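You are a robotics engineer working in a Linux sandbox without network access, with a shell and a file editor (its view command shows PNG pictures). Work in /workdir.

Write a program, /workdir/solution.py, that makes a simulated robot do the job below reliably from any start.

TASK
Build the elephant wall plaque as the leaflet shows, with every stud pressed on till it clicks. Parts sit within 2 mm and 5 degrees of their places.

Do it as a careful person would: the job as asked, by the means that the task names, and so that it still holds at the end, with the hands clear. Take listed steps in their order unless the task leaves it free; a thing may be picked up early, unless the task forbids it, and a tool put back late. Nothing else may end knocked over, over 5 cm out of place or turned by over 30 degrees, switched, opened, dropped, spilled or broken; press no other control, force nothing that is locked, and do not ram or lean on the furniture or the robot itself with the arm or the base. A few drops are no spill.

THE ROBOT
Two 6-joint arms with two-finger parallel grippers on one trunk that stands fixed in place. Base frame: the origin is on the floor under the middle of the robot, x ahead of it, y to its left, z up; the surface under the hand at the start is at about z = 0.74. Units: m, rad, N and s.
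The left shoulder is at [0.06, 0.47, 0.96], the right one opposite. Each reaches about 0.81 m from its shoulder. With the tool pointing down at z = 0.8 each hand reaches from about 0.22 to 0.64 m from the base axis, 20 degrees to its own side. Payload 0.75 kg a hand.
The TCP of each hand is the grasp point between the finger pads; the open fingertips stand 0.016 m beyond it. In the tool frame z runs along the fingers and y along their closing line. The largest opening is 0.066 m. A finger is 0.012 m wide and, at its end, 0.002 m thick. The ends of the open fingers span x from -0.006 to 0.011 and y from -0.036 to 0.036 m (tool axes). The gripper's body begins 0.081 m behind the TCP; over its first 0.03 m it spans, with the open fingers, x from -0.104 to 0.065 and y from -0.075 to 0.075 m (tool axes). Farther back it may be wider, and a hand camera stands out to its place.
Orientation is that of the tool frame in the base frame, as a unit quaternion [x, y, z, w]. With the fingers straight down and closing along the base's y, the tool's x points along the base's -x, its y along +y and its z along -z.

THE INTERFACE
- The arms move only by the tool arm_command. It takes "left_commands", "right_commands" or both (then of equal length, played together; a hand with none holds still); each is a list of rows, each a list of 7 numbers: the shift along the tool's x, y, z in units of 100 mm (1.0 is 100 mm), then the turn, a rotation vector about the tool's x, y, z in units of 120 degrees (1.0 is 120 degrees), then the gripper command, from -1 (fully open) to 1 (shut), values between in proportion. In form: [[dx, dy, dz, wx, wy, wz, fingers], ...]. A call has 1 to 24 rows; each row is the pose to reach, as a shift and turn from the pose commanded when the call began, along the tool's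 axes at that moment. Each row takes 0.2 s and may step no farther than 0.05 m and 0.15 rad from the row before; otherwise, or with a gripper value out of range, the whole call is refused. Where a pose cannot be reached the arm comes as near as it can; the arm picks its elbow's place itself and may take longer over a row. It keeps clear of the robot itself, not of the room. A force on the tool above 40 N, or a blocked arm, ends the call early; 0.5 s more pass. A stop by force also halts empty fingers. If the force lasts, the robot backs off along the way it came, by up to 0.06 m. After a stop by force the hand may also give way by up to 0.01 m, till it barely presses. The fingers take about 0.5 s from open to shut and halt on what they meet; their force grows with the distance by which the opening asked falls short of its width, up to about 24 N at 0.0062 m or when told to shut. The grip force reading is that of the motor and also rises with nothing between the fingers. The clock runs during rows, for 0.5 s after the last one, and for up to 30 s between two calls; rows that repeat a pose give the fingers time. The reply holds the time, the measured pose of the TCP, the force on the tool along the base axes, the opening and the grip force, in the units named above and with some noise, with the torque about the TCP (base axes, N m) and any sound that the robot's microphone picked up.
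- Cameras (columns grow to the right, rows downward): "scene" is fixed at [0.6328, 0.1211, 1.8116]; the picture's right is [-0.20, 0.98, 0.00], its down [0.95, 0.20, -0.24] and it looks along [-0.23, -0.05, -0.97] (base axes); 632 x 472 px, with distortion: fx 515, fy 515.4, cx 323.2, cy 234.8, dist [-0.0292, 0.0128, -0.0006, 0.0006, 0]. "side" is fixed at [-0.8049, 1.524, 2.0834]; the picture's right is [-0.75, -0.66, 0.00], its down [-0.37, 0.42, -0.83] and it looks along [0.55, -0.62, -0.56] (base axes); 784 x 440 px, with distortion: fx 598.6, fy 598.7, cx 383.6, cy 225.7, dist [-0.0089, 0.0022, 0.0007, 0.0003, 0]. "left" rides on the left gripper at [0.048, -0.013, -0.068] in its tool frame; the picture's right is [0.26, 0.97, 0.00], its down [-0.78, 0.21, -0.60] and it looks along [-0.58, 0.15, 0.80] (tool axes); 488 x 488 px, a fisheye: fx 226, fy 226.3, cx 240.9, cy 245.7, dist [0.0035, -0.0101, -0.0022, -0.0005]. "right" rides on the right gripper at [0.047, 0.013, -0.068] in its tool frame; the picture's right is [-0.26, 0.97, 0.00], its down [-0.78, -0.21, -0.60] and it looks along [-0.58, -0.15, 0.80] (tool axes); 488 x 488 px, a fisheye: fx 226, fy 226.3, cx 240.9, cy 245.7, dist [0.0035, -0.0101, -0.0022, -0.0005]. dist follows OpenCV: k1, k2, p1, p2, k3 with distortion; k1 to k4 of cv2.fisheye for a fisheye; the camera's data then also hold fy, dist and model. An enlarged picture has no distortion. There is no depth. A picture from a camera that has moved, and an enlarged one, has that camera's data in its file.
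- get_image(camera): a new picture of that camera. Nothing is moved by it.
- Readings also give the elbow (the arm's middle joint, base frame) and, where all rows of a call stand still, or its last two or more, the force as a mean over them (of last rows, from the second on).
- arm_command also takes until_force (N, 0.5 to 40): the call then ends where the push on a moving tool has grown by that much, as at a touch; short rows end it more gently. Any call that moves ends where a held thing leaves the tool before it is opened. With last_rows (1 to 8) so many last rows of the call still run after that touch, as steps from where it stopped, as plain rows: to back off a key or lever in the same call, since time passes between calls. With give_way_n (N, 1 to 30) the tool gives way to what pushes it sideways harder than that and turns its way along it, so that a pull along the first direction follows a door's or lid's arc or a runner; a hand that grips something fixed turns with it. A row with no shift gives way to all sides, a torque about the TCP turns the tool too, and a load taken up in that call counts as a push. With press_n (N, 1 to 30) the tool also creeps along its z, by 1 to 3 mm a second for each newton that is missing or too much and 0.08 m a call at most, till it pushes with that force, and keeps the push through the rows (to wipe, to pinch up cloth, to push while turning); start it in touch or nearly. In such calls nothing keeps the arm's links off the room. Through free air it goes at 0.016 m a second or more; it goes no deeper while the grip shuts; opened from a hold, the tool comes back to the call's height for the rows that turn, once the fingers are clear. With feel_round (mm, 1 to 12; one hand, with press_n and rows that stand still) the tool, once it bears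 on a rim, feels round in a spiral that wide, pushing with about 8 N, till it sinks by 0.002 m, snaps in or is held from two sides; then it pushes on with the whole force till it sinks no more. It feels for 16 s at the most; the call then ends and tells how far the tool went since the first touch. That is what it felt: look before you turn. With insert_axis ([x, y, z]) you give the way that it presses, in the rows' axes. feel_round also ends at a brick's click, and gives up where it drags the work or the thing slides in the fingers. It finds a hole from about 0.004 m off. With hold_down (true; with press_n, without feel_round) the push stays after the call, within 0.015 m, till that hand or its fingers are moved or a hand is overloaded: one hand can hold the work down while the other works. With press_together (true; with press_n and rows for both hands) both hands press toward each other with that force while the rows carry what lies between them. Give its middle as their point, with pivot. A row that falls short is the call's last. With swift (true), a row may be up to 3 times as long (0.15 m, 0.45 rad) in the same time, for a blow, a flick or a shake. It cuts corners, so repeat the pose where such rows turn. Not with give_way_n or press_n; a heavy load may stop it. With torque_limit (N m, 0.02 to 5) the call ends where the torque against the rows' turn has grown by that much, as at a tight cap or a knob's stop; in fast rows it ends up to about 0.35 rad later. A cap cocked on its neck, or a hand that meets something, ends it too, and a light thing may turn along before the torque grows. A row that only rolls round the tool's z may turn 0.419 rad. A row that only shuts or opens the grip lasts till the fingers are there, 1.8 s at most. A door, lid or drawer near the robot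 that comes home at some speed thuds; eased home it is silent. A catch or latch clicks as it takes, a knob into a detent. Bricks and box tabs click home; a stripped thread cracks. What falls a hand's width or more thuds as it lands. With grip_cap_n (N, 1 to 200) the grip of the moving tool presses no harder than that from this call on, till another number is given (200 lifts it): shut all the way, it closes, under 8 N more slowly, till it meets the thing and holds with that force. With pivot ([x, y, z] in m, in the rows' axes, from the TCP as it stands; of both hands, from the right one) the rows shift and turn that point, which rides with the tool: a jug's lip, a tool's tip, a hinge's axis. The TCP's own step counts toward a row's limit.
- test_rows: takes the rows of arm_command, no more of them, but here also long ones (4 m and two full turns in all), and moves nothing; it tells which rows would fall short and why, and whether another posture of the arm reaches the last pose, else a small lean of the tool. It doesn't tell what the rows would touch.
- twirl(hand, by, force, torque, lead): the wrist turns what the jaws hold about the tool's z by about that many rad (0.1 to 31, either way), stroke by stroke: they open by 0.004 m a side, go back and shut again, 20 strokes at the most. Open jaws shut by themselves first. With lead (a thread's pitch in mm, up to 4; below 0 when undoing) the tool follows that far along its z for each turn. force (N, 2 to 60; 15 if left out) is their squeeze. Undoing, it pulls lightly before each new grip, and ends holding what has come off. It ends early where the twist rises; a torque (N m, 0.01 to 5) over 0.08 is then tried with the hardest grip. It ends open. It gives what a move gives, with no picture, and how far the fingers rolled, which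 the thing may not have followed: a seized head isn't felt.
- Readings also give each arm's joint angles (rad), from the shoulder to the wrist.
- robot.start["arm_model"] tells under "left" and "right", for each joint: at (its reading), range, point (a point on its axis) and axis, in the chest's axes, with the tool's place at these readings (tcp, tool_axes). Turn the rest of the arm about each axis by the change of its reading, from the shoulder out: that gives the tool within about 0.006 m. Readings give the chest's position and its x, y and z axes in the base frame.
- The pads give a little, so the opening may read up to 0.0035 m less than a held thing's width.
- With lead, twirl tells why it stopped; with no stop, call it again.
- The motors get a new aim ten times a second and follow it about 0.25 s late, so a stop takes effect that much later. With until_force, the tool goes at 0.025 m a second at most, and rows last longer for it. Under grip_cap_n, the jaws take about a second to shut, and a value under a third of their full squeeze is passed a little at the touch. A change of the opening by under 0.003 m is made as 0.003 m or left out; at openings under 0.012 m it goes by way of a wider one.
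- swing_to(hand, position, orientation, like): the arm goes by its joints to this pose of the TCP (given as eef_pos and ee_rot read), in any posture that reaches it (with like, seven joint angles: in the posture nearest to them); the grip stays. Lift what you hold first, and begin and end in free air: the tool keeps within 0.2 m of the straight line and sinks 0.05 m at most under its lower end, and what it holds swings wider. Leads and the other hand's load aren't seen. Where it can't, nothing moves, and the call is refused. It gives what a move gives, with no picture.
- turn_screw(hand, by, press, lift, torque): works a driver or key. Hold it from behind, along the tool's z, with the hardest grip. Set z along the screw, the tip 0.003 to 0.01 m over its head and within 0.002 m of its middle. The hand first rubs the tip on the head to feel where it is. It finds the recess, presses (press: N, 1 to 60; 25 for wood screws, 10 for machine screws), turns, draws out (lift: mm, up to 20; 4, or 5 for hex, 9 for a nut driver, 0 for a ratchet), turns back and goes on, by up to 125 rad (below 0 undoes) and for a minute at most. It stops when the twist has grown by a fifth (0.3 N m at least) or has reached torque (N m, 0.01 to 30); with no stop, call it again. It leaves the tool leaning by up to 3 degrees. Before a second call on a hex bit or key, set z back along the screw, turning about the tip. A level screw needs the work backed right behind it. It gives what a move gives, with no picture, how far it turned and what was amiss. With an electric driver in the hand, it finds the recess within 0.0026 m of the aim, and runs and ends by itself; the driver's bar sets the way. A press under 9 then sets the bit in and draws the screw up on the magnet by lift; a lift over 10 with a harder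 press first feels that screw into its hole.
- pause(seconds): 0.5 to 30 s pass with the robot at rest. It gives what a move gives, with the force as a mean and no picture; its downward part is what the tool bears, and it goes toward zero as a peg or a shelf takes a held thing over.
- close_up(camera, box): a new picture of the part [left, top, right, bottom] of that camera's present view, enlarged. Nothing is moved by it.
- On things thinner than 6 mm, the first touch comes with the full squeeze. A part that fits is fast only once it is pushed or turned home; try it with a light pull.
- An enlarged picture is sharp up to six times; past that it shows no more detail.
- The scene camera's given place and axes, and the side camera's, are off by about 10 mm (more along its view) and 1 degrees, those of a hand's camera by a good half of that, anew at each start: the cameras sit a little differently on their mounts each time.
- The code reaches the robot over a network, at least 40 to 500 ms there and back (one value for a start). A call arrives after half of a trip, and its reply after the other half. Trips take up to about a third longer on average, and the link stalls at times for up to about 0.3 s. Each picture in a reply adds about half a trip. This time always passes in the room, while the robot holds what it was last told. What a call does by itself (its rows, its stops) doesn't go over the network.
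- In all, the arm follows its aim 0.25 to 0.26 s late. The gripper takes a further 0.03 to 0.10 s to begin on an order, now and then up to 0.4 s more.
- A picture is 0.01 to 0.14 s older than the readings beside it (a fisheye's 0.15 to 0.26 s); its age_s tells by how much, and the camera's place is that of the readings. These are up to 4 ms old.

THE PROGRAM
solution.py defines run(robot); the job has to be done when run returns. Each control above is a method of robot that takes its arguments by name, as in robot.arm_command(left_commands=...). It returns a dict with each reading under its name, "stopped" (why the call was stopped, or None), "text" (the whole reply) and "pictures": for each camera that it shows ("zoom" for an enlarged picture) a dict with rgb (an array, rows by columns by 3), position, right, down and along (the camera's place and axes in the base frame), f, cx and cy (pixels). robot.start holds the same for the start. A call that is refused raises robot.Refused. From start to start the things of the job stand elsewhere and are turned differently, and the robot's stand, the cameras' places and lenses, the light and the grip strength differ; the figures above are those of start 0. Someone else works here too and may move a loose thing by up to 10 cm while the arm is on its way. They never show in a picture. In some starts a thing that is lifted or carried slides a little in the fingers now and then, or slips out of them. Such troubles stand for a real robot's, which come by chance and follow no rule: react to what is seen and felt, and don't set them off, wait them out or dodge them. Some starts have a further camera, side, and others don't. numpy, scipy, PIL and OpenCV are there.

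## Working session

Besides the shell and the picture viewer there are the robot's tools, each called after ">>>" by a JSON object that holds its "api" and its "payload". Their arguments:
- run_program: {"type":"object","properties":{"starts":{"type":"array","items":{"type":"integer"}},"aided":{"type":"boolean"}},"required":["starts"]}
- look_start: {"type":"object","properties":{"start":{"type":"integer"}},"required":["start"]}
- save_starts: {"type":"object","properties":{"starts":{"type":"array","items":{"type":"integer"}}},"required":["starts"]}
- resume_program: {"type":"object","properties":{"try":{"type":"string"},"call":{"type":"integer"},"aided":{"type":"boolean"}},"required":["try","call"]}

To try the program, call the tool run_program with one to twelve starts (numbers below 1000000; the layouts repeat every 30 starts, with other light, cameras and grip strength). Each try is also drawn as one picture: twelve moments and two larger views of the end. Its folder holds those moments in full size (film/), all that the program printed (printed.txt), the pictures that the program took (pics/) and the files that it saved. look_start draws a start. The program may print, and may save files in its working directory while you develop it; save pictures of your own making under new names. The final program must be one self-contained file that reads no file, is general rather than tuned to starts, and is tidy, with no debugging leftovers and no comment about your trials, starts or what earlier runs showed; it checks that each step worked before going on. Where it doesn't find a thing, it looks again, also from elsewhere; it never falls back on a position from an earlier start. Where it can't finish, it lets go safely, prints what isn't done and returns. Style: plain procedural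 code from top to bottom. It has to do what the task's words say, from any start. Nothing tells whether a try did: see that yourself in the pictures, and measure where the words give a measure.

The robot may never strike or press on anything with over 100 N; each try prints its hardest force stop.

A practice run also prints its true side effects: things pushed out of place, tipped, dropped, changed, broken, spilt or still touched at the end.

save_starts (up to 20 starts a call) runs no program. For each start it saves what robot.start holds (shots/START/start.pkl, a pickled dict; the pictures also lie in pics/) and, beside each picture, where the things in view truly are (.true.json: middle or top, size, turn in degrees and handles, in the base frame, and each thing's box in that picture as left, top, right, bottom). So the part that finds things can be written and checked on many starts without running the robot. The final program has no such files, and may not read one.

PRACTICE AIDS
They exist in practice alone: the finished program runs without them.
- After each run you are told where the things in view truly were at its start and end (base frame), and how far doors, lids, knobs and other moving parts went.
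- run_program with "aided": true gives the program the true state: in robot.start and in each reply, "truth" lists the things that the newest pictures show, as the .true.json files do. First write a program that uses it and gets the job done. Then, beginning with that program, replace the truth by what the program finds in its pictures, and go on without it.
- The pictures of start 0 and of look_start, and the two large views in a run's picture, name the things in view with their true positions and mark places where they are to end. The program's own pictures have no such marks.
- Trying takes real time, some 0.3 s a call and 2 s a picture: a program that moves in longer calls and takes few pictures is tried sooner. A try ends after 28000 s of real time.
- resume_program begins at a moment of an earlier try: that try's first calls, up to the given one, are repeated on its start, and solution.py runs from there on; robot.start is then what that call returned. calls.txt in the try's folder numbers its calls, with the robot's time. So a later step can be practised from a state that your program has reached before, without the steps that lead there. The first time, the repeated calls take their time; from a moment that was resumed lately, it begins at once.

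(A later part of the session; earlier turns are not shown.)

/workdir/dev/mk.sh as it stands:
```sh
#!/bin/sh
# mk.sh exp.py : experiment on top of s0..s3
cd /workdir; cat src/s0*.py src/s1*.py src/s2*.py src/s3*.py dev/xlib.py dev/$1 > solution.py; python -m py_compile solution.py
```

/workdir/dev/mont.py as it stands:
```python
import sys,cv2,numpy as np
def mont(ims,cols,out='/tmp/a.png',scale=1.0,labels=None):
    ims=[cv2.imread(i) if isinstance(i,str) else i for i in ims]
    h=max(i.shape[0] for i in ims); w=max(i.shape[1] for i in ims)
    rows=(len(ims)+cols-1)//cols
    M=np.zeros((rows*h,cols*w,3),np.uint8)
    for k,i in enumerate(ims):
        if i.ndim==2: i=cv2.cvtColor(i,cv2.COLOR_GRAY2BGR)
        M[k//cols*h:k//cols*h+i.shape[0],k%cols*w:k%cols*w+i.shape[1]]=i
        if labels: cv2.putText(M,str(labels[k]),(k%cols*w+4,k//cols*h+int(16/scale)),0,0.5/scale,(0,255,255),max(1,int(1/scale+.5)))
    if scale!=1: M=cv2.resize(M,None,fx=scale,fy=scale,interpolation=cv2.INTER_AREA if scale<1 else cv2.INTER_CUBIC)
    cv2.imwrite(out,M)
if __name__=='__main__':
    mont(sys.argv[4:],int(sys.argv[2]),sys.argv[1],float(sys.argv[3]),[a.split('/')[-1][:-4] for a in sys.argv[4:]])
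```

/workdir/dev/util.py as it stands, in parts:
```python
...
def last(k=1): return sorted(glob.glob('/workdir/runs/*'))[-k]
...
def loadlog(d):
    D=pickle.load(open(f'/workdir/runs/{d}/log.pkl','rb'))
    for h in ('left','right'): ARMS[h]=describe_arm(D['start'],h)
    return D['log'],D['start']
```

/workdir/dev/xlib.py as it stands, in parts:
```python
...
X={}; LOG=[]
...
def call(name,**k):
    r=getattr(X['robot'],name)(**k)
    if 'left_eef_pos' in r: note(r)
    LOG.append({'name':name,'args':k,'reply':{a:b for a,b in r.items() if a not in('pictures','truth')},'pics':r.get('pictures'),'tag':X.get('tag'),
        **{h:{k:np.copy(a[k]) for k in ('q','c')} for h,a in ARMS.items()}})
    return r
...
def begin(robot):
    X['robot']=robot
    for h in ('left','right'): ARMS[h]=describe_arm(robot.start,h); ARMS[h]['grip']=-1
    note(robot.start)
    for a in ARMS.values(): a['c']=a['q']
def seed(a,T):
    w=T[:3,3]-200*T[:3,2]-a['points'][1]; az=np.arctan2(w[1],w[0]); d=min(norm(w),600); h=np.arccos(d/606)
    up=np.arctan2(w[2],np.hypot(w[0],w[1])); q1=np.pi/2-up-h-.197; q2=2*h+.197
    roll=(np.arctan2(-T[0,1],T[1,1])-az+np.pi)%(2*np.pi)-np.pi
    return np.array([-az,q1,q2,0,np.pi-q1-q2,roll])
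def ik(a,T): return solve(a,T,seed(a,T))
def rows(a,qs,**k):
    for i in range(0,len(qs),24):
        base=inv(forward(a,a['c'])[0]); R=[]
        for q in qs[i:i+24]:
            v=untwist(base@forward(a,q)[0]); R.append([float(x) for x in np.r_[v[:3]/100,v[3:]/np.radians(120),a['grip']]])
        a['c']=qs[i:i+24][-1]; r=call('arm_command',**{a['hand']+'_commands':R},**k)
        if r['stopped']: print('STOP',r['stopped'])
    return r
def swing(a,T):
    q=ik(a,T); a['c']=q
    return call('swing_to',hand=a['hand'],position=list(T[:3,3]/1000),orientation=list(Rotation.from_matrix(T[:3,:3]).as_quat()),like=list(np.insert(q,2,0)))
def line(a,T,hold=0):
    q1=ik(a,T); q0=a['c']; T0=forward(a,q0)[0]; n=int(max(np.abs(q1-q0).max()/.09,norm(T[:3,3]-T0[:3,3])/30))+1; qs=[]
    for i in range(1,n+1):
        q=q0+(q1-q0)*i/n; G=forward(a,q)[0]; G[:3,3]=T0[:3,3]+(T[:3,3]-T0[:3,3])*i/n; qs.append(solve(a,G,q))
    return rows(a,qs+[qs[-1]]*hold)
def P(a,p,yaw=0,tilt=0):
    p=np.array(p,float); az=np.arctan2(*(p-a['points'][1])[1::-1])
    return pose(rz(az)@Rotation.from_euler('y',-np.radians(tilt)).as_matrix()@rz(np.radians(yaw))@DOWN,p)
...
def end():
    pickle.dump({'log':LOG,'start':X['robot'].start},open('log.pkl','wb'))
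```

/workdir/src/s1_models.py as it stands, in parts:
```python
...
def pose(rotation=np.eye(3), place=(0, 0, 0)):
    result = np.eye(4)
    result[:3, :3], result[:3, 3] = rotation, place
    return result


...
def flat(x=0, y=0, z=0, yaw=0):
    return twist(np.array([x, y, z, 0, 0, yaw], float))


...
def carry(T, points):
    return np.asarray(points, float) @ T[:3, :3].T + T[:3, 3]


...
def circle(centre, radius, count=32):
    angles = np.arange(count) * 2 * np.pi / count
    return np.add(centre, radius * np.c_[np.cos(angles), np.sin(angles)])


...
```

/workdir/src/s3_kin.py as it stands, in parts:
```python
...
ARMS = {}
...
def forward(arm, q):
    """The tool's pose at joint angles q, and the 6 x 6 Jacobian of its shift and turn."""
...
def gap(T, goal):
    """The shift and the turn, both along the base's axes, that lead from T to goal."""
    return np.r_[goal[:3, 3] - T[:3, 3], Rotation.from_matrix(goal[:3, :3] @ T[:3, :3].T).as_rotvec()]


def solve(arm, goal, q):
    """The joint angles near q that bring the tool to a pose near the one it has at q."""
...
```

View /tmp/a.png

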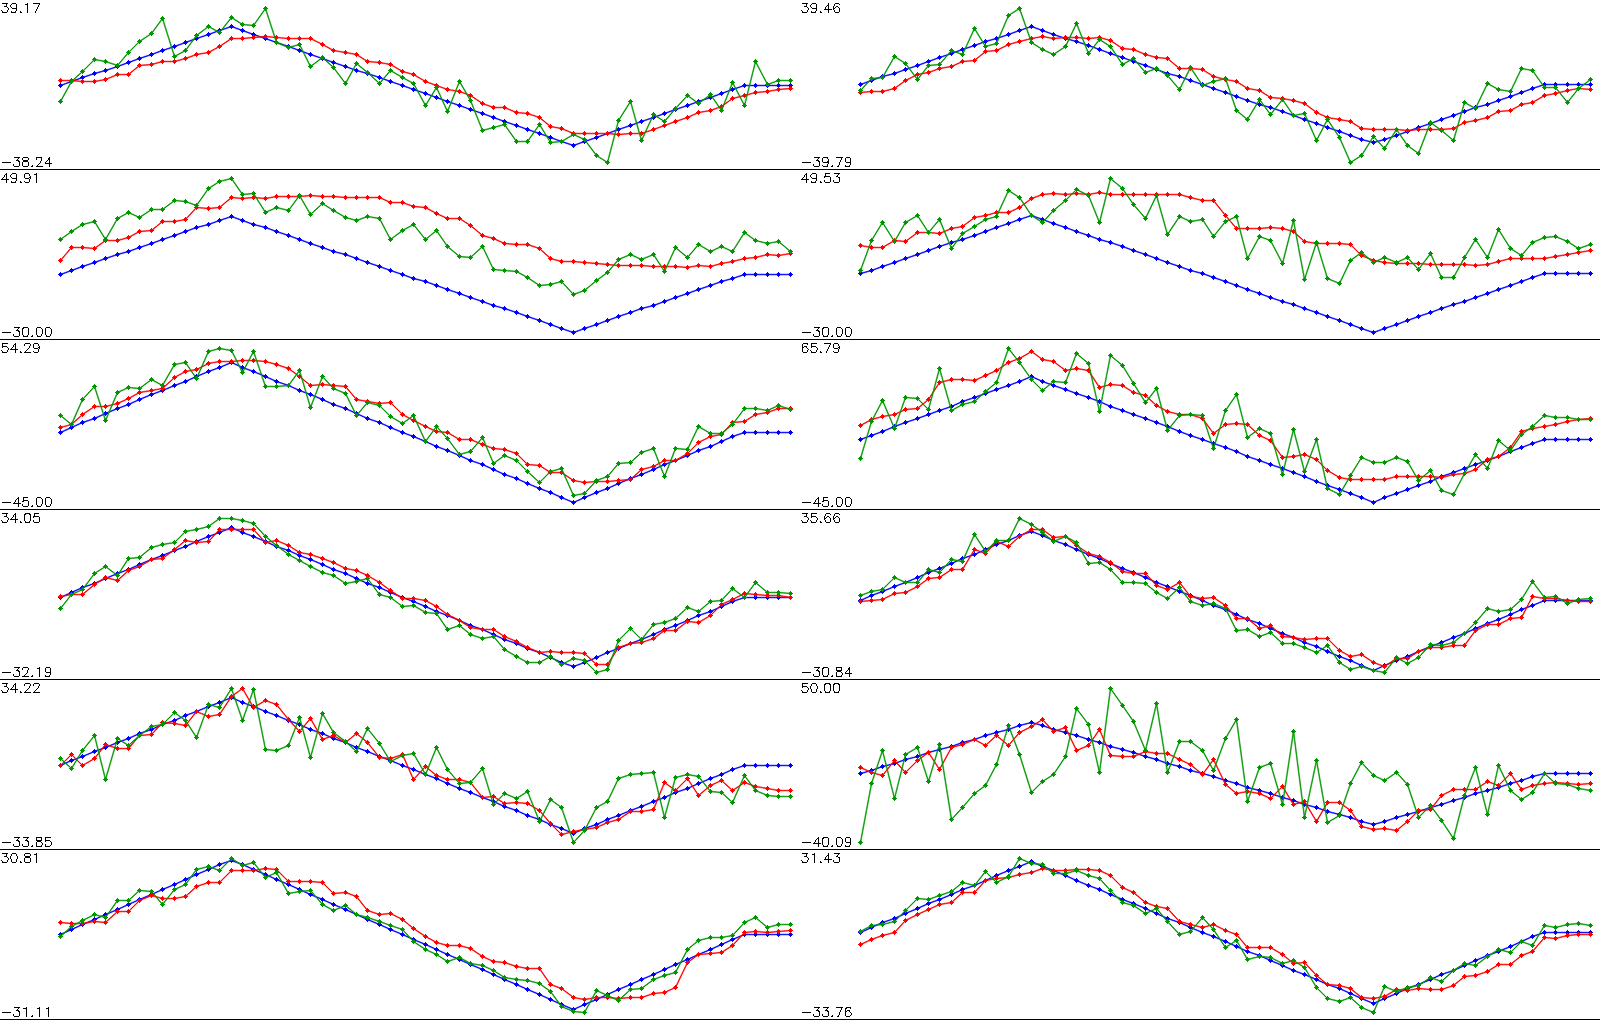

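```bash
cd /workdir/dev && cat > l4.py <<'EOF'
from util import *
R=[]
for d in ('007_start0','007_start13','007_start17'):
    L,st=loadlog(d); a=ARMS['left']
    for i,e in enumerate(L):
        if e['tag'] in (('hi','left'),('lo','left')):
            T,J=forward(a,e['left']['q']); s=1 if e['tag'][0]=='hi' else -1
            tau=(np.diag([.001]*3+[1]*3)@J).T@np.r_[e['reply']['left_ft_force'],e['reply']['left_ft_torque']]
            R.append((s,e['left']['c']-e['left']['q'],J,tau,e['left']['q']))
S=np.array([r[0] for r in R]); U=np.array([r[1] for r in R])*1000; Js=np.array([r[2] for r in R]); TAU=np.array([r[3] for r in R])
res=U*0
for k in range(6):
    lev=-Js[:,2,k]/500 if k==1 else 0*S
    A=np.c_[S*0+1,S,lev,lev*S]; x=np.linalg.lstsq(A,U[:,k],rcond=None)[0]; res[:,k]=U[:,k]-A@x; y=np.linalg.lstsq(A,TAU[:,k],rcond=None)[0]
    print(k,x,res[:,k].std().round(1),y,(TAU[:,k]-A@y).std().round(2))
print(np.corrcoef(res.T))
C=np.einsum('nij,nj->ni',Js,res/1000); 
for n,r in enumerate(R):
    Rz=flat(yaw=r[4][0])[:3,:3]; C[n,:3]=Rz@C[n,:3]; C[n,3:]=Rz@C[n,3:]*1000
print(C.std(0)); print(np.corrcoef(C.T)); print(C[:24])
EOF
python l4.py
```

```text
0 [0.424 2.922 0.    0.   ] 2.6 [-0.038 -0.121  0.     0.   ] 0.25
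1 [  9.779  -2.818 -29.394  15.175] 4.5 [ 0.199 -0.323  0.134 -1.481] 0.34
2 [-9.124  6.232  0.     0.   ] 8.2 [ 0.031 -1.156  0.     0.   ] 0.55
3 [0.96 2.   0.   0.  ] 3.5 [-0.008 -0.166  0.     0.   ] 0.1
4 [-0.969  3.301  0.     0.   ] 5.8 [-0.103 -0.219  0.     0.   ] 0.35
5 [-0.306  4.403  0.     0.   ] 4.6 [-0.002 -0.114  0.     0.   ] 0.05
[[ 1.    -0.114  0.064 -0.386  0.057  0.642]
 [-0.114  1.    -0.864  0.035  0.607  0.032]
 [ 0.064 -0.864  1.    -0.016 -0.844 -0.055]
 [-0.386  0.035 -0.016  1.     0.012 -0.68 ]
 [ 0.057  0.607 -0.844  0.012  1.     0.008]
 [ 0.642  0.032 -0.055 -0.68   0.008  1.   ]]
[1.128 1.088 1.198 2.547 2.973 2.742]
[[ 1.     0.184  0.304  0.01  -0.235  0.268]
 [ 0.184  1.    -0.024  0.208 -0.161  0.283]
 [ 0.304 -0.024  1.     0.043 -0.32  -0.041]
 [ 0.01   0.208  0.043  1.     0.047 -0.032]
 [-0.235 -0.161 -0.32   0.047  1.    -0.198]
 [ 0.268  0.283 -0.041 -0.032 -0.198  1.   ]]
[[-0.188 -1.623 -0.461 -1.976 -0.322  0.535]
 [ 0.684 -0.738  0.328  1.877 -6.924  4.232]
 [-2.183 -0.17  -0.759 -1.916 -2.082 -1.508]
 [-0.288 -0.259  0.204 -4.177  0.448  6.033]
 [ 0.205  1.167 -0.384 -0.089  0.038 -5.296]
 [ 0.369 -1.852  0.875  1.65   5.013 -3.384]
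 [-0.245 -1.668 -0.06  -0.008 -4.32  -2.336]
 [ 0.815 -0.41  -0.008 -4.343  1.849  5.288]
 [-1.805 -0.664 -1.476  2.982 -0.037 -5.875]
 [-0.065  1.383 -0.926  3.352 -0.339  2.341]
 [-0.502 -0.552 -0.624 -2.643 -1.424  2.792]
 [-2.284  0.602 -1.747 -0.884  1.97  -3.318]
 [-0.05   1.189  2.431  1.846 -2.792 -1.52 ]
 [-2.572  0.718  1.833  5.118  0.758  0.804]
 [ 2.229 -0.494  0.334  1.961 -4.001  1.512]
 [ 2.012 -0.653 -0.823 -0.073  4.176 -2.873]
 [-0.046  1.44   0.032  3.819 -0.493  1.227]
 [ 2.699 -0.564  0.943 -3.887  1.3   -0.619]
 [-0.284 -0.758  2.953  2.481 -2.588  1.227]
 [-1.467 -0.742 -0.958  4.458  2.504 -1.529]
 [-1.256  0.566 -0.777  2.409 -0.198  2.521]
 [-0.231 -0.768 -1.919 -1.773  0.586  1.738]
 [-0.278 -0.256  2.295 -0.713 -1.726 -4.455]
 [-0.559 -1.149  0.794 -1.17   0.197 -2.779]]
```

```bash
cd /workdir/dev && python - <<'EOF'
s=open('xlib.py').read()
s=s.replace("return np.array([-az,q1,q2,0,np.pi-q1-q2,roll])","sg=a['axes'][0,2]\n    return np.array([sg*az,q1,q2,0,np.pi-q1-q2,-sg*roll])")
s=s.replace("def ik(a,T): return solve(a,T,seed(a,T))","def ik(a,T):\n    q=solve(a,T,seed(a,T)); assert (q>a['range'][:,0]).all() and (q<a['range'][:,1]).all() and norm(gap(forward(a,q)[0],T))<.1,q\n    return q")
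open('xlib.py','w').write(s)
EOF
cat > e5.py <<'EOF'
def run(robot):
    begin(robot)
    try:
        a=ARMS['left']; swing(ARMS['right'],P(ARMS['right'],[300,-400,950])); T0=P(a,[430,170,880]); swing(a,T0)
        def at(d): return solve(a,pose(T0[:3,:3],T0[:3,3]+d),a['c'])
        X['tag']='zero1'
        for i in range(12): rows(a,[a['c']])
        X['tag']='zero6'
        for i in range(12): rows(a,[a['c']]*6)
        X['tag']='pause'
        for i in range(6): call('pause',seconds=1)
        X['tag']='tiny'
        for i in range(12): rows(a,[at(np.array([0,0,.1*(i%2)]))])
        for name,steps,kw in (('one',[0],{}),('hold',[0,0,0,0,0],{}),('slow',list(range(18,-1,-2)),{}),('slowhold',list(range(18,-1,-2))+[0]*5,{}),('until',[10,0],{'until_force':35})):
            for i in range(10):
                X['tag']='away'; rows(a,[at(np.array([-15,15,20.])),at(np.array([-15,15,20.]))])
                X['tag']=name; rows(a,[at(np.array([-15,15,20.])*s/20) for s in steps],**kw)
        for i in range(8):
            X['tag']='away'; rows(a,[at(np.array([-15,15,20.]))]*2)
            X['tag']='swing'; swing(a,T0)
        for name,d in (('rampz',[0,0,-.5]),('rampx',[.5,0,0]),('rampy',[0,.5,0])):
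            X['tag']='away'; rows(a,[at(np.array(d)*k) for k in (-40,-30,-20,-10,0)])
            X['tag']=name
            for i in range(24): rows(a,[at(np.array(d)*i)])
    finally: end()
EOF
./mk.sh e5.py
```

```text
(no output)
```

>>> {"api": "run_program", "payload": {"starts": [0], "aided": true}}

```text
start 0: the program ran to its end; ended at 366 s after 235 calls; force stops 0; side effects: none; picture: runs/008_start0/film.png
truly, at the start (base frame, m): elephant plaque middle [0.438, 0.108, 0.765], turned -89.0 degrees; elephant body middle [0.272, 0.463, 0.75], turned -84.0 degrees; elephant trunk middle [0.366, 0.534, 0.75], turned -84.0 degrees; red howdah middle [0.482, -0.125, 0.75], turned -9.0 degrees; elephant head middle [0.378, 0.411, 0.75], turned -84.0 degrees; saddle cloth middle [0.604, 0.491, 0.745], turned -138.0 degrees; elephant ear middle [0.482, 0.421, 0.75], turned -84.0 degrees; elephant leg middle [0.305, -0.146, 0.75], turned -81.0 degrees; elephant leg middle [0.315, -0.201, 0.75], turned -81.0 degrees; elephant leg middle [0.324, -0.256, 0.75], turned -81.0 degrees; elephant leg middle [0.333, -0.311, 0.75], turned -81.0 degrees; mirror stud middle [0.427, -0.127, 0.75], turned -81.0 degrees; mirror stud middle [0.435, -0.17, 0.75], turned -81.0 degrees; mirror stud middle [0.469, -0.204, 0.75], turned -9.0 degrees; mirror stud middle [0.449, -0.257, 0.75], turned -81.0 degrees; mirror stud middle [0.456, -0.298, 0.75], turned -81.0 degrees
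truly, at the end (base frame, m): elephant plaque middle [0.438, 0.108, 0.765], turned -89.0 degrees; elephant body middle [0.272, 0.463, 0.75], turned -84.0 degrees; elephant trunk middle [0.366, 0.534, 0.75], turned -84.0 degrees; red howdah middle [0.482, -0.125, 0.75], turned -9.0 degrees; elephant head middle [0.378, 0.411, 0.75], turned -84.0 degrees; saddle cloth middle [0.604, 0.491, 0.745], turned -138.0 degrees; elephant ear middle [0.482, 0.421, 0.75], turned -84.0 degrees; elephant leg middle [0.305, -0.146, 0.75], turned -81.0 degrees; elephant leg middle [0.315, -0.201, 0.75], turned -81.0 degrees; elephant leg middle [0.324, -0.256, 0.75], turned -81.0 degrees; elephant leg middle [0.333, -0.311, 0.75], turned -81.0 degrees; mirror stud middle [0.427, -0.127, 0.75], turned -81.0 degrees; mirror stud middle [0.435, -0.17, 0.75], turned -81.0 degrees; mirror stud middle [0.469, -0.204, 0.75], turned -9.0 degrees; mirror stud middle [0.449, -0.257, 0.75], turned -81.0 degrees; mirror stud middle [0.456, -0.298, 0.75], turned -81.0 degrees
```

```bash
cd /workdir/dev && cat > l5.py <<'EOF'
from util import *
L,st=loadlog(os.path.basename(last())); a=ARMS['left']
G={}
for e in L:
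    if e['tag'] and e['tag']!='away':
        T=forward(a,e['left']['q'])[0]; g=gap(forward(a,e['left']['c'])[0],T); g[3:]*=1000
        G.setdefault(e['tag'],[]).append(np.r_[g,e['reply']['left_ft_force'],e['reply']['clock']])
for k,v in G.items():
    v=np.array(v); print(k,'mean',v.mean(0)[:9].round(1),'std',v.std(0)[:9].round(2),'dstd',np.diff(v,axis=0).std(0)[:6].round(2))
for k in ('zero1','tiny','one','slow','rampz','rampx'): print(k); print(np.array(G[k])[:,:6].T.round(1))
print(L[5]['reply']['text'])
EOF
python l5.py
```

```text
zero1 mean [-2.7  0.3 -5.7 10.5 12.1  6.3 -0.5 -0.2  2.1] std [0.14 0.29 0.63 1.62 0.69 0.37 0.5  0.71 0.63] dstd [0.04 0.08 0.1  0.32 0.25 0.15]
zero6 mean [-3.2  1.2 -7.8 14.3 15.3  5.6 -0.9  0.2  1.2] std [0.08 0.28 0.59 0.68 0.73 0.37 0.52 0.45 0.52] dstd [0.05 0.05 0.09 0.19 0.13 0.3 ]
pause mean [-3.2  1.7 -8.9 15.9 16.2  4.7 -0.4  0.4  0.7] std [0.02 0.09 0.1  0.17 0.14 0.32 0.18 0.68 0.4 ] dstd [0.03 0.03 0.04 0.21 0.16 0.4 ]
tiny mean [-3.   1.8 -9.2 15.6 16.2  4.4 -1.4  0.9  0.4] std [0.14 0.17 0.12 0.45 0.34 0.5  0.59 0.81 0.64] dstd [0.05 0.08 0.12 0.3  0.33 0.28]
one mean [-4.9  4.5 -8.6 19.  21.   2.1 -7.4  6.  -0. ] std [0.86 0.66 0.9  0.23 0.3  0.49 0.53 0.58 0.73] dstd [1.07 0.7  0.88 0.33 0.52 0.62]
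hold mean [-5.2  4.4 -8.7 18.4 20.6  2.9 -7.5  6.2  0.3] std [0.81 0.84 1.07 0.33 0.59 0.77 0.42 0.4  0.45] dstd [0.58 0.76 1.29 0.43 0.77 0.84]
slow mean [-4.5  5.3 -8.6 18.8 20.7  2.1 -7.3  6.5  0.4] std [0.52 0.48 0.73 0.44 0.23 0.67 0.33 0.47 0.58] dstd [0.48 0.44 0.86 0.58 0.43 0.87]
slowhold mean [-4.2  5.  -8.8 18.3 20.   2.2 -6.7  5.9  0.5] std [0.44 0.46 0.69 0.61 0.74 0.31 0.51 0.3  0.42] dstd [0.62 0.49 0.98 0.77 0.92 0.25]
until mean [-4.8  5.3 -8.3 18.6 20.6  2.7 -7.1  6.3  0.5] std [0.62 0.6  0.79 0.3  0.28 1.21 0.31 0.4  0.54] dstd [0.57 0.54 1.04 0.35 0.41 0.65]
swing mean [-5.3  4.8 -8.2 19.  21.1  2.6 -7.5  6.1  0.6] std [0.15 0.16 0.24 0.29 0.28 0.44 0.47 0.35 0.71] dstd [0.23 0.19 0.41 0.3  0.41 0.43]
rampz mean [-1.5  1.4 -4.4 10.2 10.1  2.   0.6 -0.5  2.5] std [0.39 0.21 0.55 1.03 1.28 0.24 1.25 1.17 0.58] dstd [0.25 0.18 0.44 0.93 1.27 0.13]
rampx mean [-6.1  0.3 -8.5 16.6 17.3  1.1 -7.5  5.1 -0. ] std [0.69 0.31 0.35 0.54 0.92 0.56 1.5  1.23 0.66] dstd [0.37 0.24 0.4  0.46 0.74 0.63]
rampy mean [ -4.7  -0.7 -15.5  24.   26.5   1.1   7.3  -7.1  -2. ] std [0.7  0.52 0.41 0.25 0.47 0.72 1.07 0.82 0.52] dstd [0.4  0.41 0.29 0.3  0.53 0.88]
zero1
[[-2.4 -2.5 -2.6 -2.6 -2.7 -2.7 -2.8 -2.8 -2.8 -2.9 -2.9 -2.9]
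 [-0.3 -0.1 -0.   0.2  0.3  0.4  0.4  0.4  0.5  0.6  0.6  0.6]
 [-4.6 -4.8 -4.9 -5.4 -5.6 -5.8 -5.9 -6.1 -6.1 -6.3 -6.4 -6.5]
 [ 8.4  8.3  8.6  9.3  9.6 10.4 10.5 11.3 12.2 12.5 12.5 12.7]
 [10.7 11.1 11.4 11.9 12.3 12.2 12.4 12.8 12.4 12.7 12.8 12.9]
 [ 6.6  6.8  6.8  6.6  6.7  6.4  6.4  6.2  5.8  5.8  5.8  5.9]]
tiny
[[-3.2 -3.2 -3.2 -3.2 -3.2 -3.1 -3.  -2.9 -2.9 -2.9 -2.9 -2.8]
 [ 1.9  1.9  1.9  1.9  1.9  1.9  1.7  1.5  1.6  1.6  1.6  1.6]
 [-9.  -9.2 -9.1 -9.2 -9.2 -9.3 -9.2 -9.4 -9.3 -9.4 -9.3 -9.4]
 [15.8 16.  16.  16.  16.  16.2 15.8 15.2 15.  14.9 14.9 15.5]
 [16.3 16.4 16.4 16.4 16.5 16.7 16.3 15.7 15.9 15.7 15.7 16.5]
 [ 4.7  4.7  4.7  4.7  4.7  4.7  4.7  4.6  3.6  3.7  3.7  3.7]]
one
[[-5.9 -6.1 -5.8 -5.4 -3.9 -4.9 -3.4 -5.1 -4.1 -5. ]
 [ 4.5  4.5  4.5  4.2  3.1  3.9  4.2  5.4  4.7  5.6]
 [-7.8 -7.7 -8.7 -8.6 -9.5 -9.9 -9.  -9.1 -8.7 -6.7]
 [18.7 18.6 19.2 19.  19.3 19.  19.2 19.2 18.7 18.9]
 [21.1 21.1 20.7 21.3 20.6 21.2 21.4 20.5 21.2 21.4]
 [ 2.4  2.3  2.1  2.4  2.2  2.5  1.3  0.9  2.3  2.3]]
slow
[[-5.3 -5.4 -5.1 -4.  -4.1 -4.4 -4.  -4.1 -4.8 -4.2]
 [ 5.2  5.1  4.8  4.3  5.   5.3  5.9  5.7  6.   5.5]
 [-8.5 -9.2 -9.4 -8.  -8.9 -7.8 -7.5 -7.8 -9.  -9.7]
 [19.4 19.3 18.4 18.1 18.7 19.2 18.4 18.9 19.3 18.7]
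 [20.5 20.6 20.9 20.2 21.  20.6 21.  20.7 20.5 20.7]
 [ 2.4  0.4  1.6  1.8  2.4  2.2  2.2  2.9  2.4  2.7]]
rampz
[[-1.1 -1.3 -1.  -0.8 -0.7 -1.2 -1.4 -1.7 -1.5 -1.6 -1.3 -1.5 -1.6 -1.7 -1.6 -1.6 -2.  -2.3 -2.1 -2.2 -1.7 -1.7 -1.3 -1.3]
 [ 1.3  1.4  1.1  1.3  1.2  1.2  1.6  1.7  1.5  1.6  1.4  1.4  1.5  1.4  1.6  1.7  1.7  1.6  1.5  1.6  1.2  1.3  0.9  1. ]
 [-4.  -3.8 -3.9 -4.  -4.  -4.1 -4.9 -5.  -4.7 -4.4 -4.2 -4.  -3.7 -3.4 -4.3 -3.9 -5.1 -5.2 -5.  -4.7 -4.6 -5.5 -5.1 -4.9]
 [ 9.3  9.8  9.4  9.8  9.1  9.9  9.6 10.7  9.9 10.2  9.2  9.6  9.8  9.8  9.4  9.7 12.1 12.6 11.8 12.3 10.7 11.7  9.5  9.9]
 [ 8.6  9.6  8.8  9.4  8.6  9.8  9.4 11.2  9.9 10.2  8.6  9.2  9.5  9.7  8.9  9.3 12.2 13.  11.8 12.6 10.3 11.7  9.4  9.9]
 [ 2.1  2.2  2.1  2.4  2.4  2.2  2.3  2.3  2.2  2.2  2.1  2.   2.   1.9  2.1  2.1  1.8  1.6  1.6  1.7  1.6  1.8  1.8  1.8]]
rampx
[[-4.5 -4.7 -5.2 -5.5 -5.9 -6.1 -6.4 -6.4 -6.7 -6.5 -6.6 -6.9 -7.2 -6.7 -6.9 -7.1 -5.9 -6.1 -6.  -5.8 -6.  -5.8 -5.6 -5.8]
 [ 0.3  0.1 -0.  -0.  -0.1  0.   0.3  0.8  0.8  0.6  0.6  0.6  0.5  0.3  0.1  0.1  0.2  0.2  0.1 -0.   0.  -0.1  0.7  0.9]
 [-8.3 -8.2 -8.4 -8.3 -8.4 -8.3 -8.3 -8.9 -8.8 -8.3 -9.1 -8.9 -8.9 -9.1 -8.5 -8.4 -7.9 -7.8 -9.1 -8.9 -8.9 -8.4 -8.4 -8.4]
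 [16.4 16.2 16.  15.8 15.9 15.4 15.9 16.5 15.9 16.6 17.1 17.  17.2 16.6 17.  16.8 16.8 16.5 17.4 16.6 16.4 16.9 17.1 17.4]
 [16.9 16.2 16.1 15.8 15.9 16.  15.9 17.2 17.2 17.4 18.7 18.  18.2 17.3 17.7 17.6 17.8 17.3 19.1 17.5 17.1 18.  18.2 18.3]
 [ 2.6  2.5  0.5  0.6  0.6  1.9  1.3  1.2  1.3  0.5  1.   1.   1.   1.   1.   1.2  0.4  0.6  1.1  0.8  1.   1.4  0.5  0.8]]
clock: 8.2
left_eef_pos: [0.4274, 0.1702, 0.8746]
left_ee_rot: [0.331, 0.943, 0.002, -0.007]
left_ft_force: [0.4, -0.2, 2.3]
left_mean force: [-0.42, 0.11, 2.22]
left_ft_torque: [0.04, 0.09, 0.12]
left_gripper_width: 0.0661
left_grip_force: 0.0
left_joint angles: [0.684, 0.52, 0.0, 1.449, 0.0, 1.189, 0.009]
left_elbow: [0.2162, 0.343, 1.191]
right_eef_pos: [0.2983, -0.4001, 0.9455]
right_ee_rot: [-0.142, 0.99, 0.0, -0.01]
right_ft_force: [3.9, 0.9, -1.7]
right_mean force: [3.22, 0.62, -1.04]
right_ft_torque: [0.04, -0.11, 0.0]
right_gripper_width: 0.0661
right_grip_force: 0.0
right_joint angles: [0.284, -0.271, 0.0, 2.251, 0.002, 1.18, -0.002]
right_elbow: [0.038, -0.4759, 1.265]
left joints allow a turn about the tool's z of: [2.967, -2.967]
chest position: [0.0001, 0.0, 0.9598]
chest axes: [[1.0, 0.0, 0.0], [0.0, 1.0, 0.0], [0.0, 0.0, 1.0]]
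```

```bash
cd /workdir/dev && cat > e6.py <<'EOF'
def band(a,q):
    lev=-forward(a,q)[1][2,1]/500
    return np.array([0,9.8-29.4*lev,-9,0,0,0])/1000, np.array([4,-2.8+15.2*lev,6,2,3,4.5])/1000
def step(a,qg,V):
    need=qg-a['q']; way=np.clip(need/V['soft'],-1,1); b,w=band(a,qg)
    c=qg+b+way*w*V['k']+a['drift']
    if V['swing']:
        T=forward(a,c)[0]; a['c']=c; call('swing_to',hand=a['hand'],position=list(T[:3,3]/1000),orientation=list(Rotation.from_matrix(T[:3,:3]).as_quat()),like=list(np.insert(c,2,0)))
    else:
        n=V['n']+int(np.abs(c-a['c']).max()/.05); rows(a,[a['c']+(c-a['c'])*(i+1)/n for i in range(n)])
    a['drift']=a['drift']+V['g']*(qg-a['q'])
def run(robot):
    begin(robot); out={}
    try:
        for h,s in (('left',1),('right',-1)): swing(ARMS[h],P(ARMS[h],[300,s*400,950]))
        a=ARMS['left']; S=a['points'][1]
        for name,V in (('base',dict(soft=.001,k=1,g=.7,n=1,swing=0)),('k.7',dict(soft=.001,k=.7,g=.8,n=1,swing=0)),('n2',dict(soft=.0005,k=1,g=.5,n=2,swing=0)),('swing',dict(soft=.001,k=1,g=.7,n=1,swing=1))):
            rng=np.random.default_rng(1); res=[]; t0=LOG[-1]['reply']['clock']
            for i in range(12):
                r=rng.uniform(400,660); az=rng.uniform(-1.05,-.85); tilt=max(0,np.degrees(np.arcsin((r-560)/200)))
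                G=P(a,S*[1,1,0]+[r*np.cos(az),r*np.sin(az),835],rng.uniform(-60,60),tilt); up=lambda z:pose(G[:3,:3],G[:3,3]+[0,0,z])
                X['tag']='go'; line(a,up(45)); a['drift']=np.zeros(6); X['tag']=name
                def err(z):
                    e=gap(a['T'],up(z)); p=carry(a['T'],[0,0,18])-carry(up(z),[0,0,18]); return norm(p[:2]),e[2],e[5]*1000
                row=[]
                for z in (12,5): step(a,ik(a,up(z)),V); row.append(err(z)[0])
                for n in range(8):
                    step(a,ik(a,up(2)),V); e=err(2)
                    if e[0]<.3 and abs(e[1])<.8 and abs(e[2])<4: break
                row+=[n+1,e[0]]
                for z in (-1.5,-6): step(a,ik(a,up(z)),V); row+=list(err(z)[:2])
                res.append(row)
            res=np.array(res); print(name,'%.0fs'%(LOG[-1]['reply']['clock']-t0),np.sqrt((res**2).mean(0)),np.abs(res).max(0))
    finally: end()
EOF
./mk.sh e6.py
```

```text
(no output)
```

>>> {"api": "run_program", "payload": {"starts": [0,13], "aided": true}}

```text
start 0: the program ran to its end; ended at 793 s after 592 calls; force stops 0; side effects: none; picture: runs/009_start0/film.png
truly, at the start (base frame, m): elephant plaque middle [0.438, 0.108, 0.765], turned -89.0 degrees; elephant body middle [0.272, 0.463, 0.75], turned -84.0 degrees; elephant trunk middle [0.366, 0.534, 0.75], turned -84.0 degrees; red howdah middle [0.482, -0.125, 0.75], turned -9.0 degrees; elephant head middle [0.378, 0.411, 0.75], turned -84.0 degrees; saddle cloth middle [0.604, 0.491, 0.745], turned -138.0 degrees; elephant ear middle [0.482, 0.421, 0.75], turned -84.0 degrees; elephant leg middle [0.305, -0.146, 0.75], turned -81.0 degrees; elephant leg middle [0.315, -0.201, 0.75], turned -81.0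 degrees; elephant leg middle [0.324, -0.256, 0.75], turned -81.0 degrees; elephant leg middle [0.333, -0.311, 0.75], turned -81.0 degrees; mirror stud middle [0.427, -0.127, 0.75], turned -81.0 degrees; mirror stud middle [0.435, -0.17, 0.75], turned -81.0 degrees; mirror stud middle [0.469, -0.204, 0.75], turned -9.0 degrees; mirror stud middle [0.449, -0.257, 0.75], turned -81.0 degrees; mirror stud middle [0.456, -0.298, 0.75], turned -81.0 degrees
truly, at the end (base frame, m): elephant plaque middle [0.438, 0.108, 0.765], turned -89.0 degrees; elephant body middle [0.272, 0.463, 0.75], turned -84.0 degrees; elephant trunk middle [0.366, 0.534, 0.75], turned -84.0 degrees; red howdah middle [0.482, -0.125, 0.75], turned -9.0 degrees; elephant head middle [0.378, 0.411, 0.75], turned -84.0 degrees; saddle cloth middle [0.604, 0.491, 0.745], turned -138.0 degrees; elephant ear middle [0.482, 0.421, 0.75], turned -84.0 degrees; elephant leg middle [0.305, -0.146, 0.75], turned -81.0 degrees; elephant leg middle [0.315, -0.201, 0.75], turned -81.0 degrees; elephant leg middle [0.324, -0.256, 0.75], turned -81.0 degrees; elephant leg middle [0.333, -0.311, 0.75], turned -81.0 degrees; mirror stud middle [0.427, -0.127, 0.75], turned -81.0 degrees; mirror stud middle [0.435, -0.17, 0.75], turned -81.0 degrees; mirror stud middle [0.469, -0.204, 0.75], turned -9.0 degrees; mirror stud middle [0.449, -0.257, 0.75], turned -81.0 degrees; mirror stud middle [0.456, -0.298, 0.75], turned -81.0 degrees
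base 193s [1.99 0.74 7.66 1.18 1.47 1.09 1.34 1.53] [4.03 1.15 8.   2.32 2.52 2.12 2.87 2.91]
k.7 195s [2.68 1.62 7.64 0.92 1.46 2.11 1.5  1.74] [5.   3.14 8.   1.59 2.57 3.62 2.79 4.19]
n2 223s [1.69 1.09 7.75 1.18 1.42 1.19 0.74 1.33] [3.1  2.02 8.   2.3  2.46 2.09 1.33 2.46]
swing 177s [1.41 0.74 6.96 0.95 1.21 1.46 0.94 1.03] [2.6  1.56 8.   1.75 2.09 3.12 1.47 1.58]

start 13: the program ran to its end; ended at 579 s after 534 calls; force stops 0; side effects: none; picture: runs/009_start13/film.png
truly, at the start (base frame, m): elephant plaque middle [0.461, 0.124, 0.765], turned -78.0 degrees; elephant body middle [0.31, 0.444, 0.75], turned -92.0 degrees; elephant trunk middle [0.412, 0.503, 0.75], turned -92.0 degrees; red howdah middle [0.555, -0.122, 0.75], turned -86.0 degrees; elephant head middle [0.408, 0.379, 0.75], turned -92.0 degrees; saddle cloth middle [0.636, 0.5, 0.745], turned -10.0 degrees; elephant ear middle [0.517, 0.484, 0.75], turned -72.0 degrees; elephant leg middle [0.359, -0.118, 0.75], turned -86.0 degrees; elephant leg middle [0.351, -0.186, 0.75], turned -88.0 degrees; elephant leg middle [0.366, -0.23, 0.75], turned -86.0 degrees; elephant leg middle [0.37, -0.286, 0.75], turned -86.0 degrees; mirror stud middle [0.46, -0.153, 0.75], turned -149.0 degrees; mirror stud middle [0.483, -0.211, 0.75], turned -125.0 degrees; mirror stud middle [0.531, -0.193, 0.75], turned 127.0 degrees; mirror stud middle [0.491, -0.243, 0.75], turned -86.0 degrees; mirror stud middle [0.494, -0.285, 0.75], turned -86.0 degrees
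truly, at the end (base frame, m): elephant plaque middle [0.461, 0.124, 0.765], turned -78.0 degrees; elephant body middle [0.31, 0.444, 0.75], turned -92.0 degrees; elephant trunk middle [0.412, 0.503, 0.75], turned -92.0 degrees; red howdah middle [0.555, -0.122, 0.75], turned -86.0 degrees; elephant head middle [0.408, 0.379, 0.75], turned -92.0 degrees; saddle cloth middle [0.636, 0.5, 0.745], turned -10.0 degrees; elephant ear middle [0.517, 0.484, 0.75], turned -72.0 degrees; elephant leg middle [0.359, -0.118, 0.75], turned -86.0 degrees; elephant leg middle [0.351, -0.186, 0.75], turned -88.0 degrees; elephant leg middle [0.366, -0.23, 0.75], turned -86.0 degrees; elephant leg middle [0.37, -0.286, 0.75], turned -86.0 degrees; mirror stud middle [0.46, -0.153, 0.75], turned -149.0 degrees; mirror stud middle [0.483, -0.211, 0.75], turned -125.0 degrees; mirror stud middle [0.531, -0.193, 0.75], turned 127.0 degrees; mirror stud middle [0.491, -0.243, 0.75], turned -86.0 degrees; mirror stud middle [0.494, -0.285, 0.75], turned -86.0 degrees
base 130s [1.34 0.6  6.16 1.08 1.58 1.66 0.85 0.67] [1.8  0.89 8.   2.99 3.81 3.93 1.39 1.23]
k.7 150s [2.03 0.79 7.28 0.95 1.64 2.18 1.09 2.05] [2.74 1.22 8.   1.77 2.59 4.3  1.88 4.49]
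n2 156s [1.3  0.84 6.32 0.6  1.16 1.56 1.03 0.72] [2.33 1.87 8.   1.1  2.58 3.92 2.26 1.09]
swing 139s [0.99 0.73 6.95 0.99 1.18 1.8  1.25 1.39] [1.42 1.07 8.   1.71 2.87 5.02 2.46 2.81]
```

```bash
cd /workdir/dev && cat >> util.py <<'EOF'
def scatter(sets,lim,size=380,title=''):
    im=np.full((size,size,3),255,np.uint8); (x0,x1),(y0,y1)=lim
    f=lambda x,y:(int((x-x0)/(x1-x0)*size),int((y1-y)/(y1-y0)*size))
    st=10 if x1-x0>30 else 5 if x1-x0>12 else 1
    for v in np.arange(-200,200,st): cv2.line(im,f(v,y0),f(v,y1),(120,)*3 if v==0 else (225,)*3); cv2.line(im,f(x0,v),f(x1,v),(120,)*3 if v==0 else (225,)*3)
    for (xs,ys),c in zip(sets,((255,0,0),(0,0,255),(0,150,0),(0,160,220))):
        for x,y in zip(xs,ys): cv2.circle(im,f(x,y),2,c,-1)
    cv2.putText(im,title+' grid %d'%st,(3,14),0,.5,0); cv2.rectangle(im,(0,0),(size-1,size-1),0); return im
EOF
cat > l6.py <<'EOF'
from util import *
ims=[]
D={}
for d in ('009_start0','009_start13'):
    L,st=loadlog(d); a=ARMS['left']
    for p,e in zip(L,L[1:]):
        if e['tag'] in ('base','k.7','n2','swing'):
            lev=-forward(a,e['left']['q'])[1][2,1]/500; b=np.array([0,9.8-29.4*lev,-9,0,0,0])
            D.setdefault((e['tag']=='swing',d),[]).append(np.r_[(e['left']['c']-p['left']['q'])*1000-b,(e['left']['q']-p['left']['q'])*1000])
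for sw in (True,False):
    for k in range(6):
        r=(20,40,30,20,20,20)[k]
        ims.append(scatter([(np.array(D[sw,d])[:,k],np.array(D[sw,d])[:,6+k]) for d in ('009_start0','009_start13')],((-r,r),(-r,r)),title='joint %d swing %d'%(k,sw)))
mont(ims,4,'/tmp/a.png')
EOF
python l6.py
```

```text
(no output)
```

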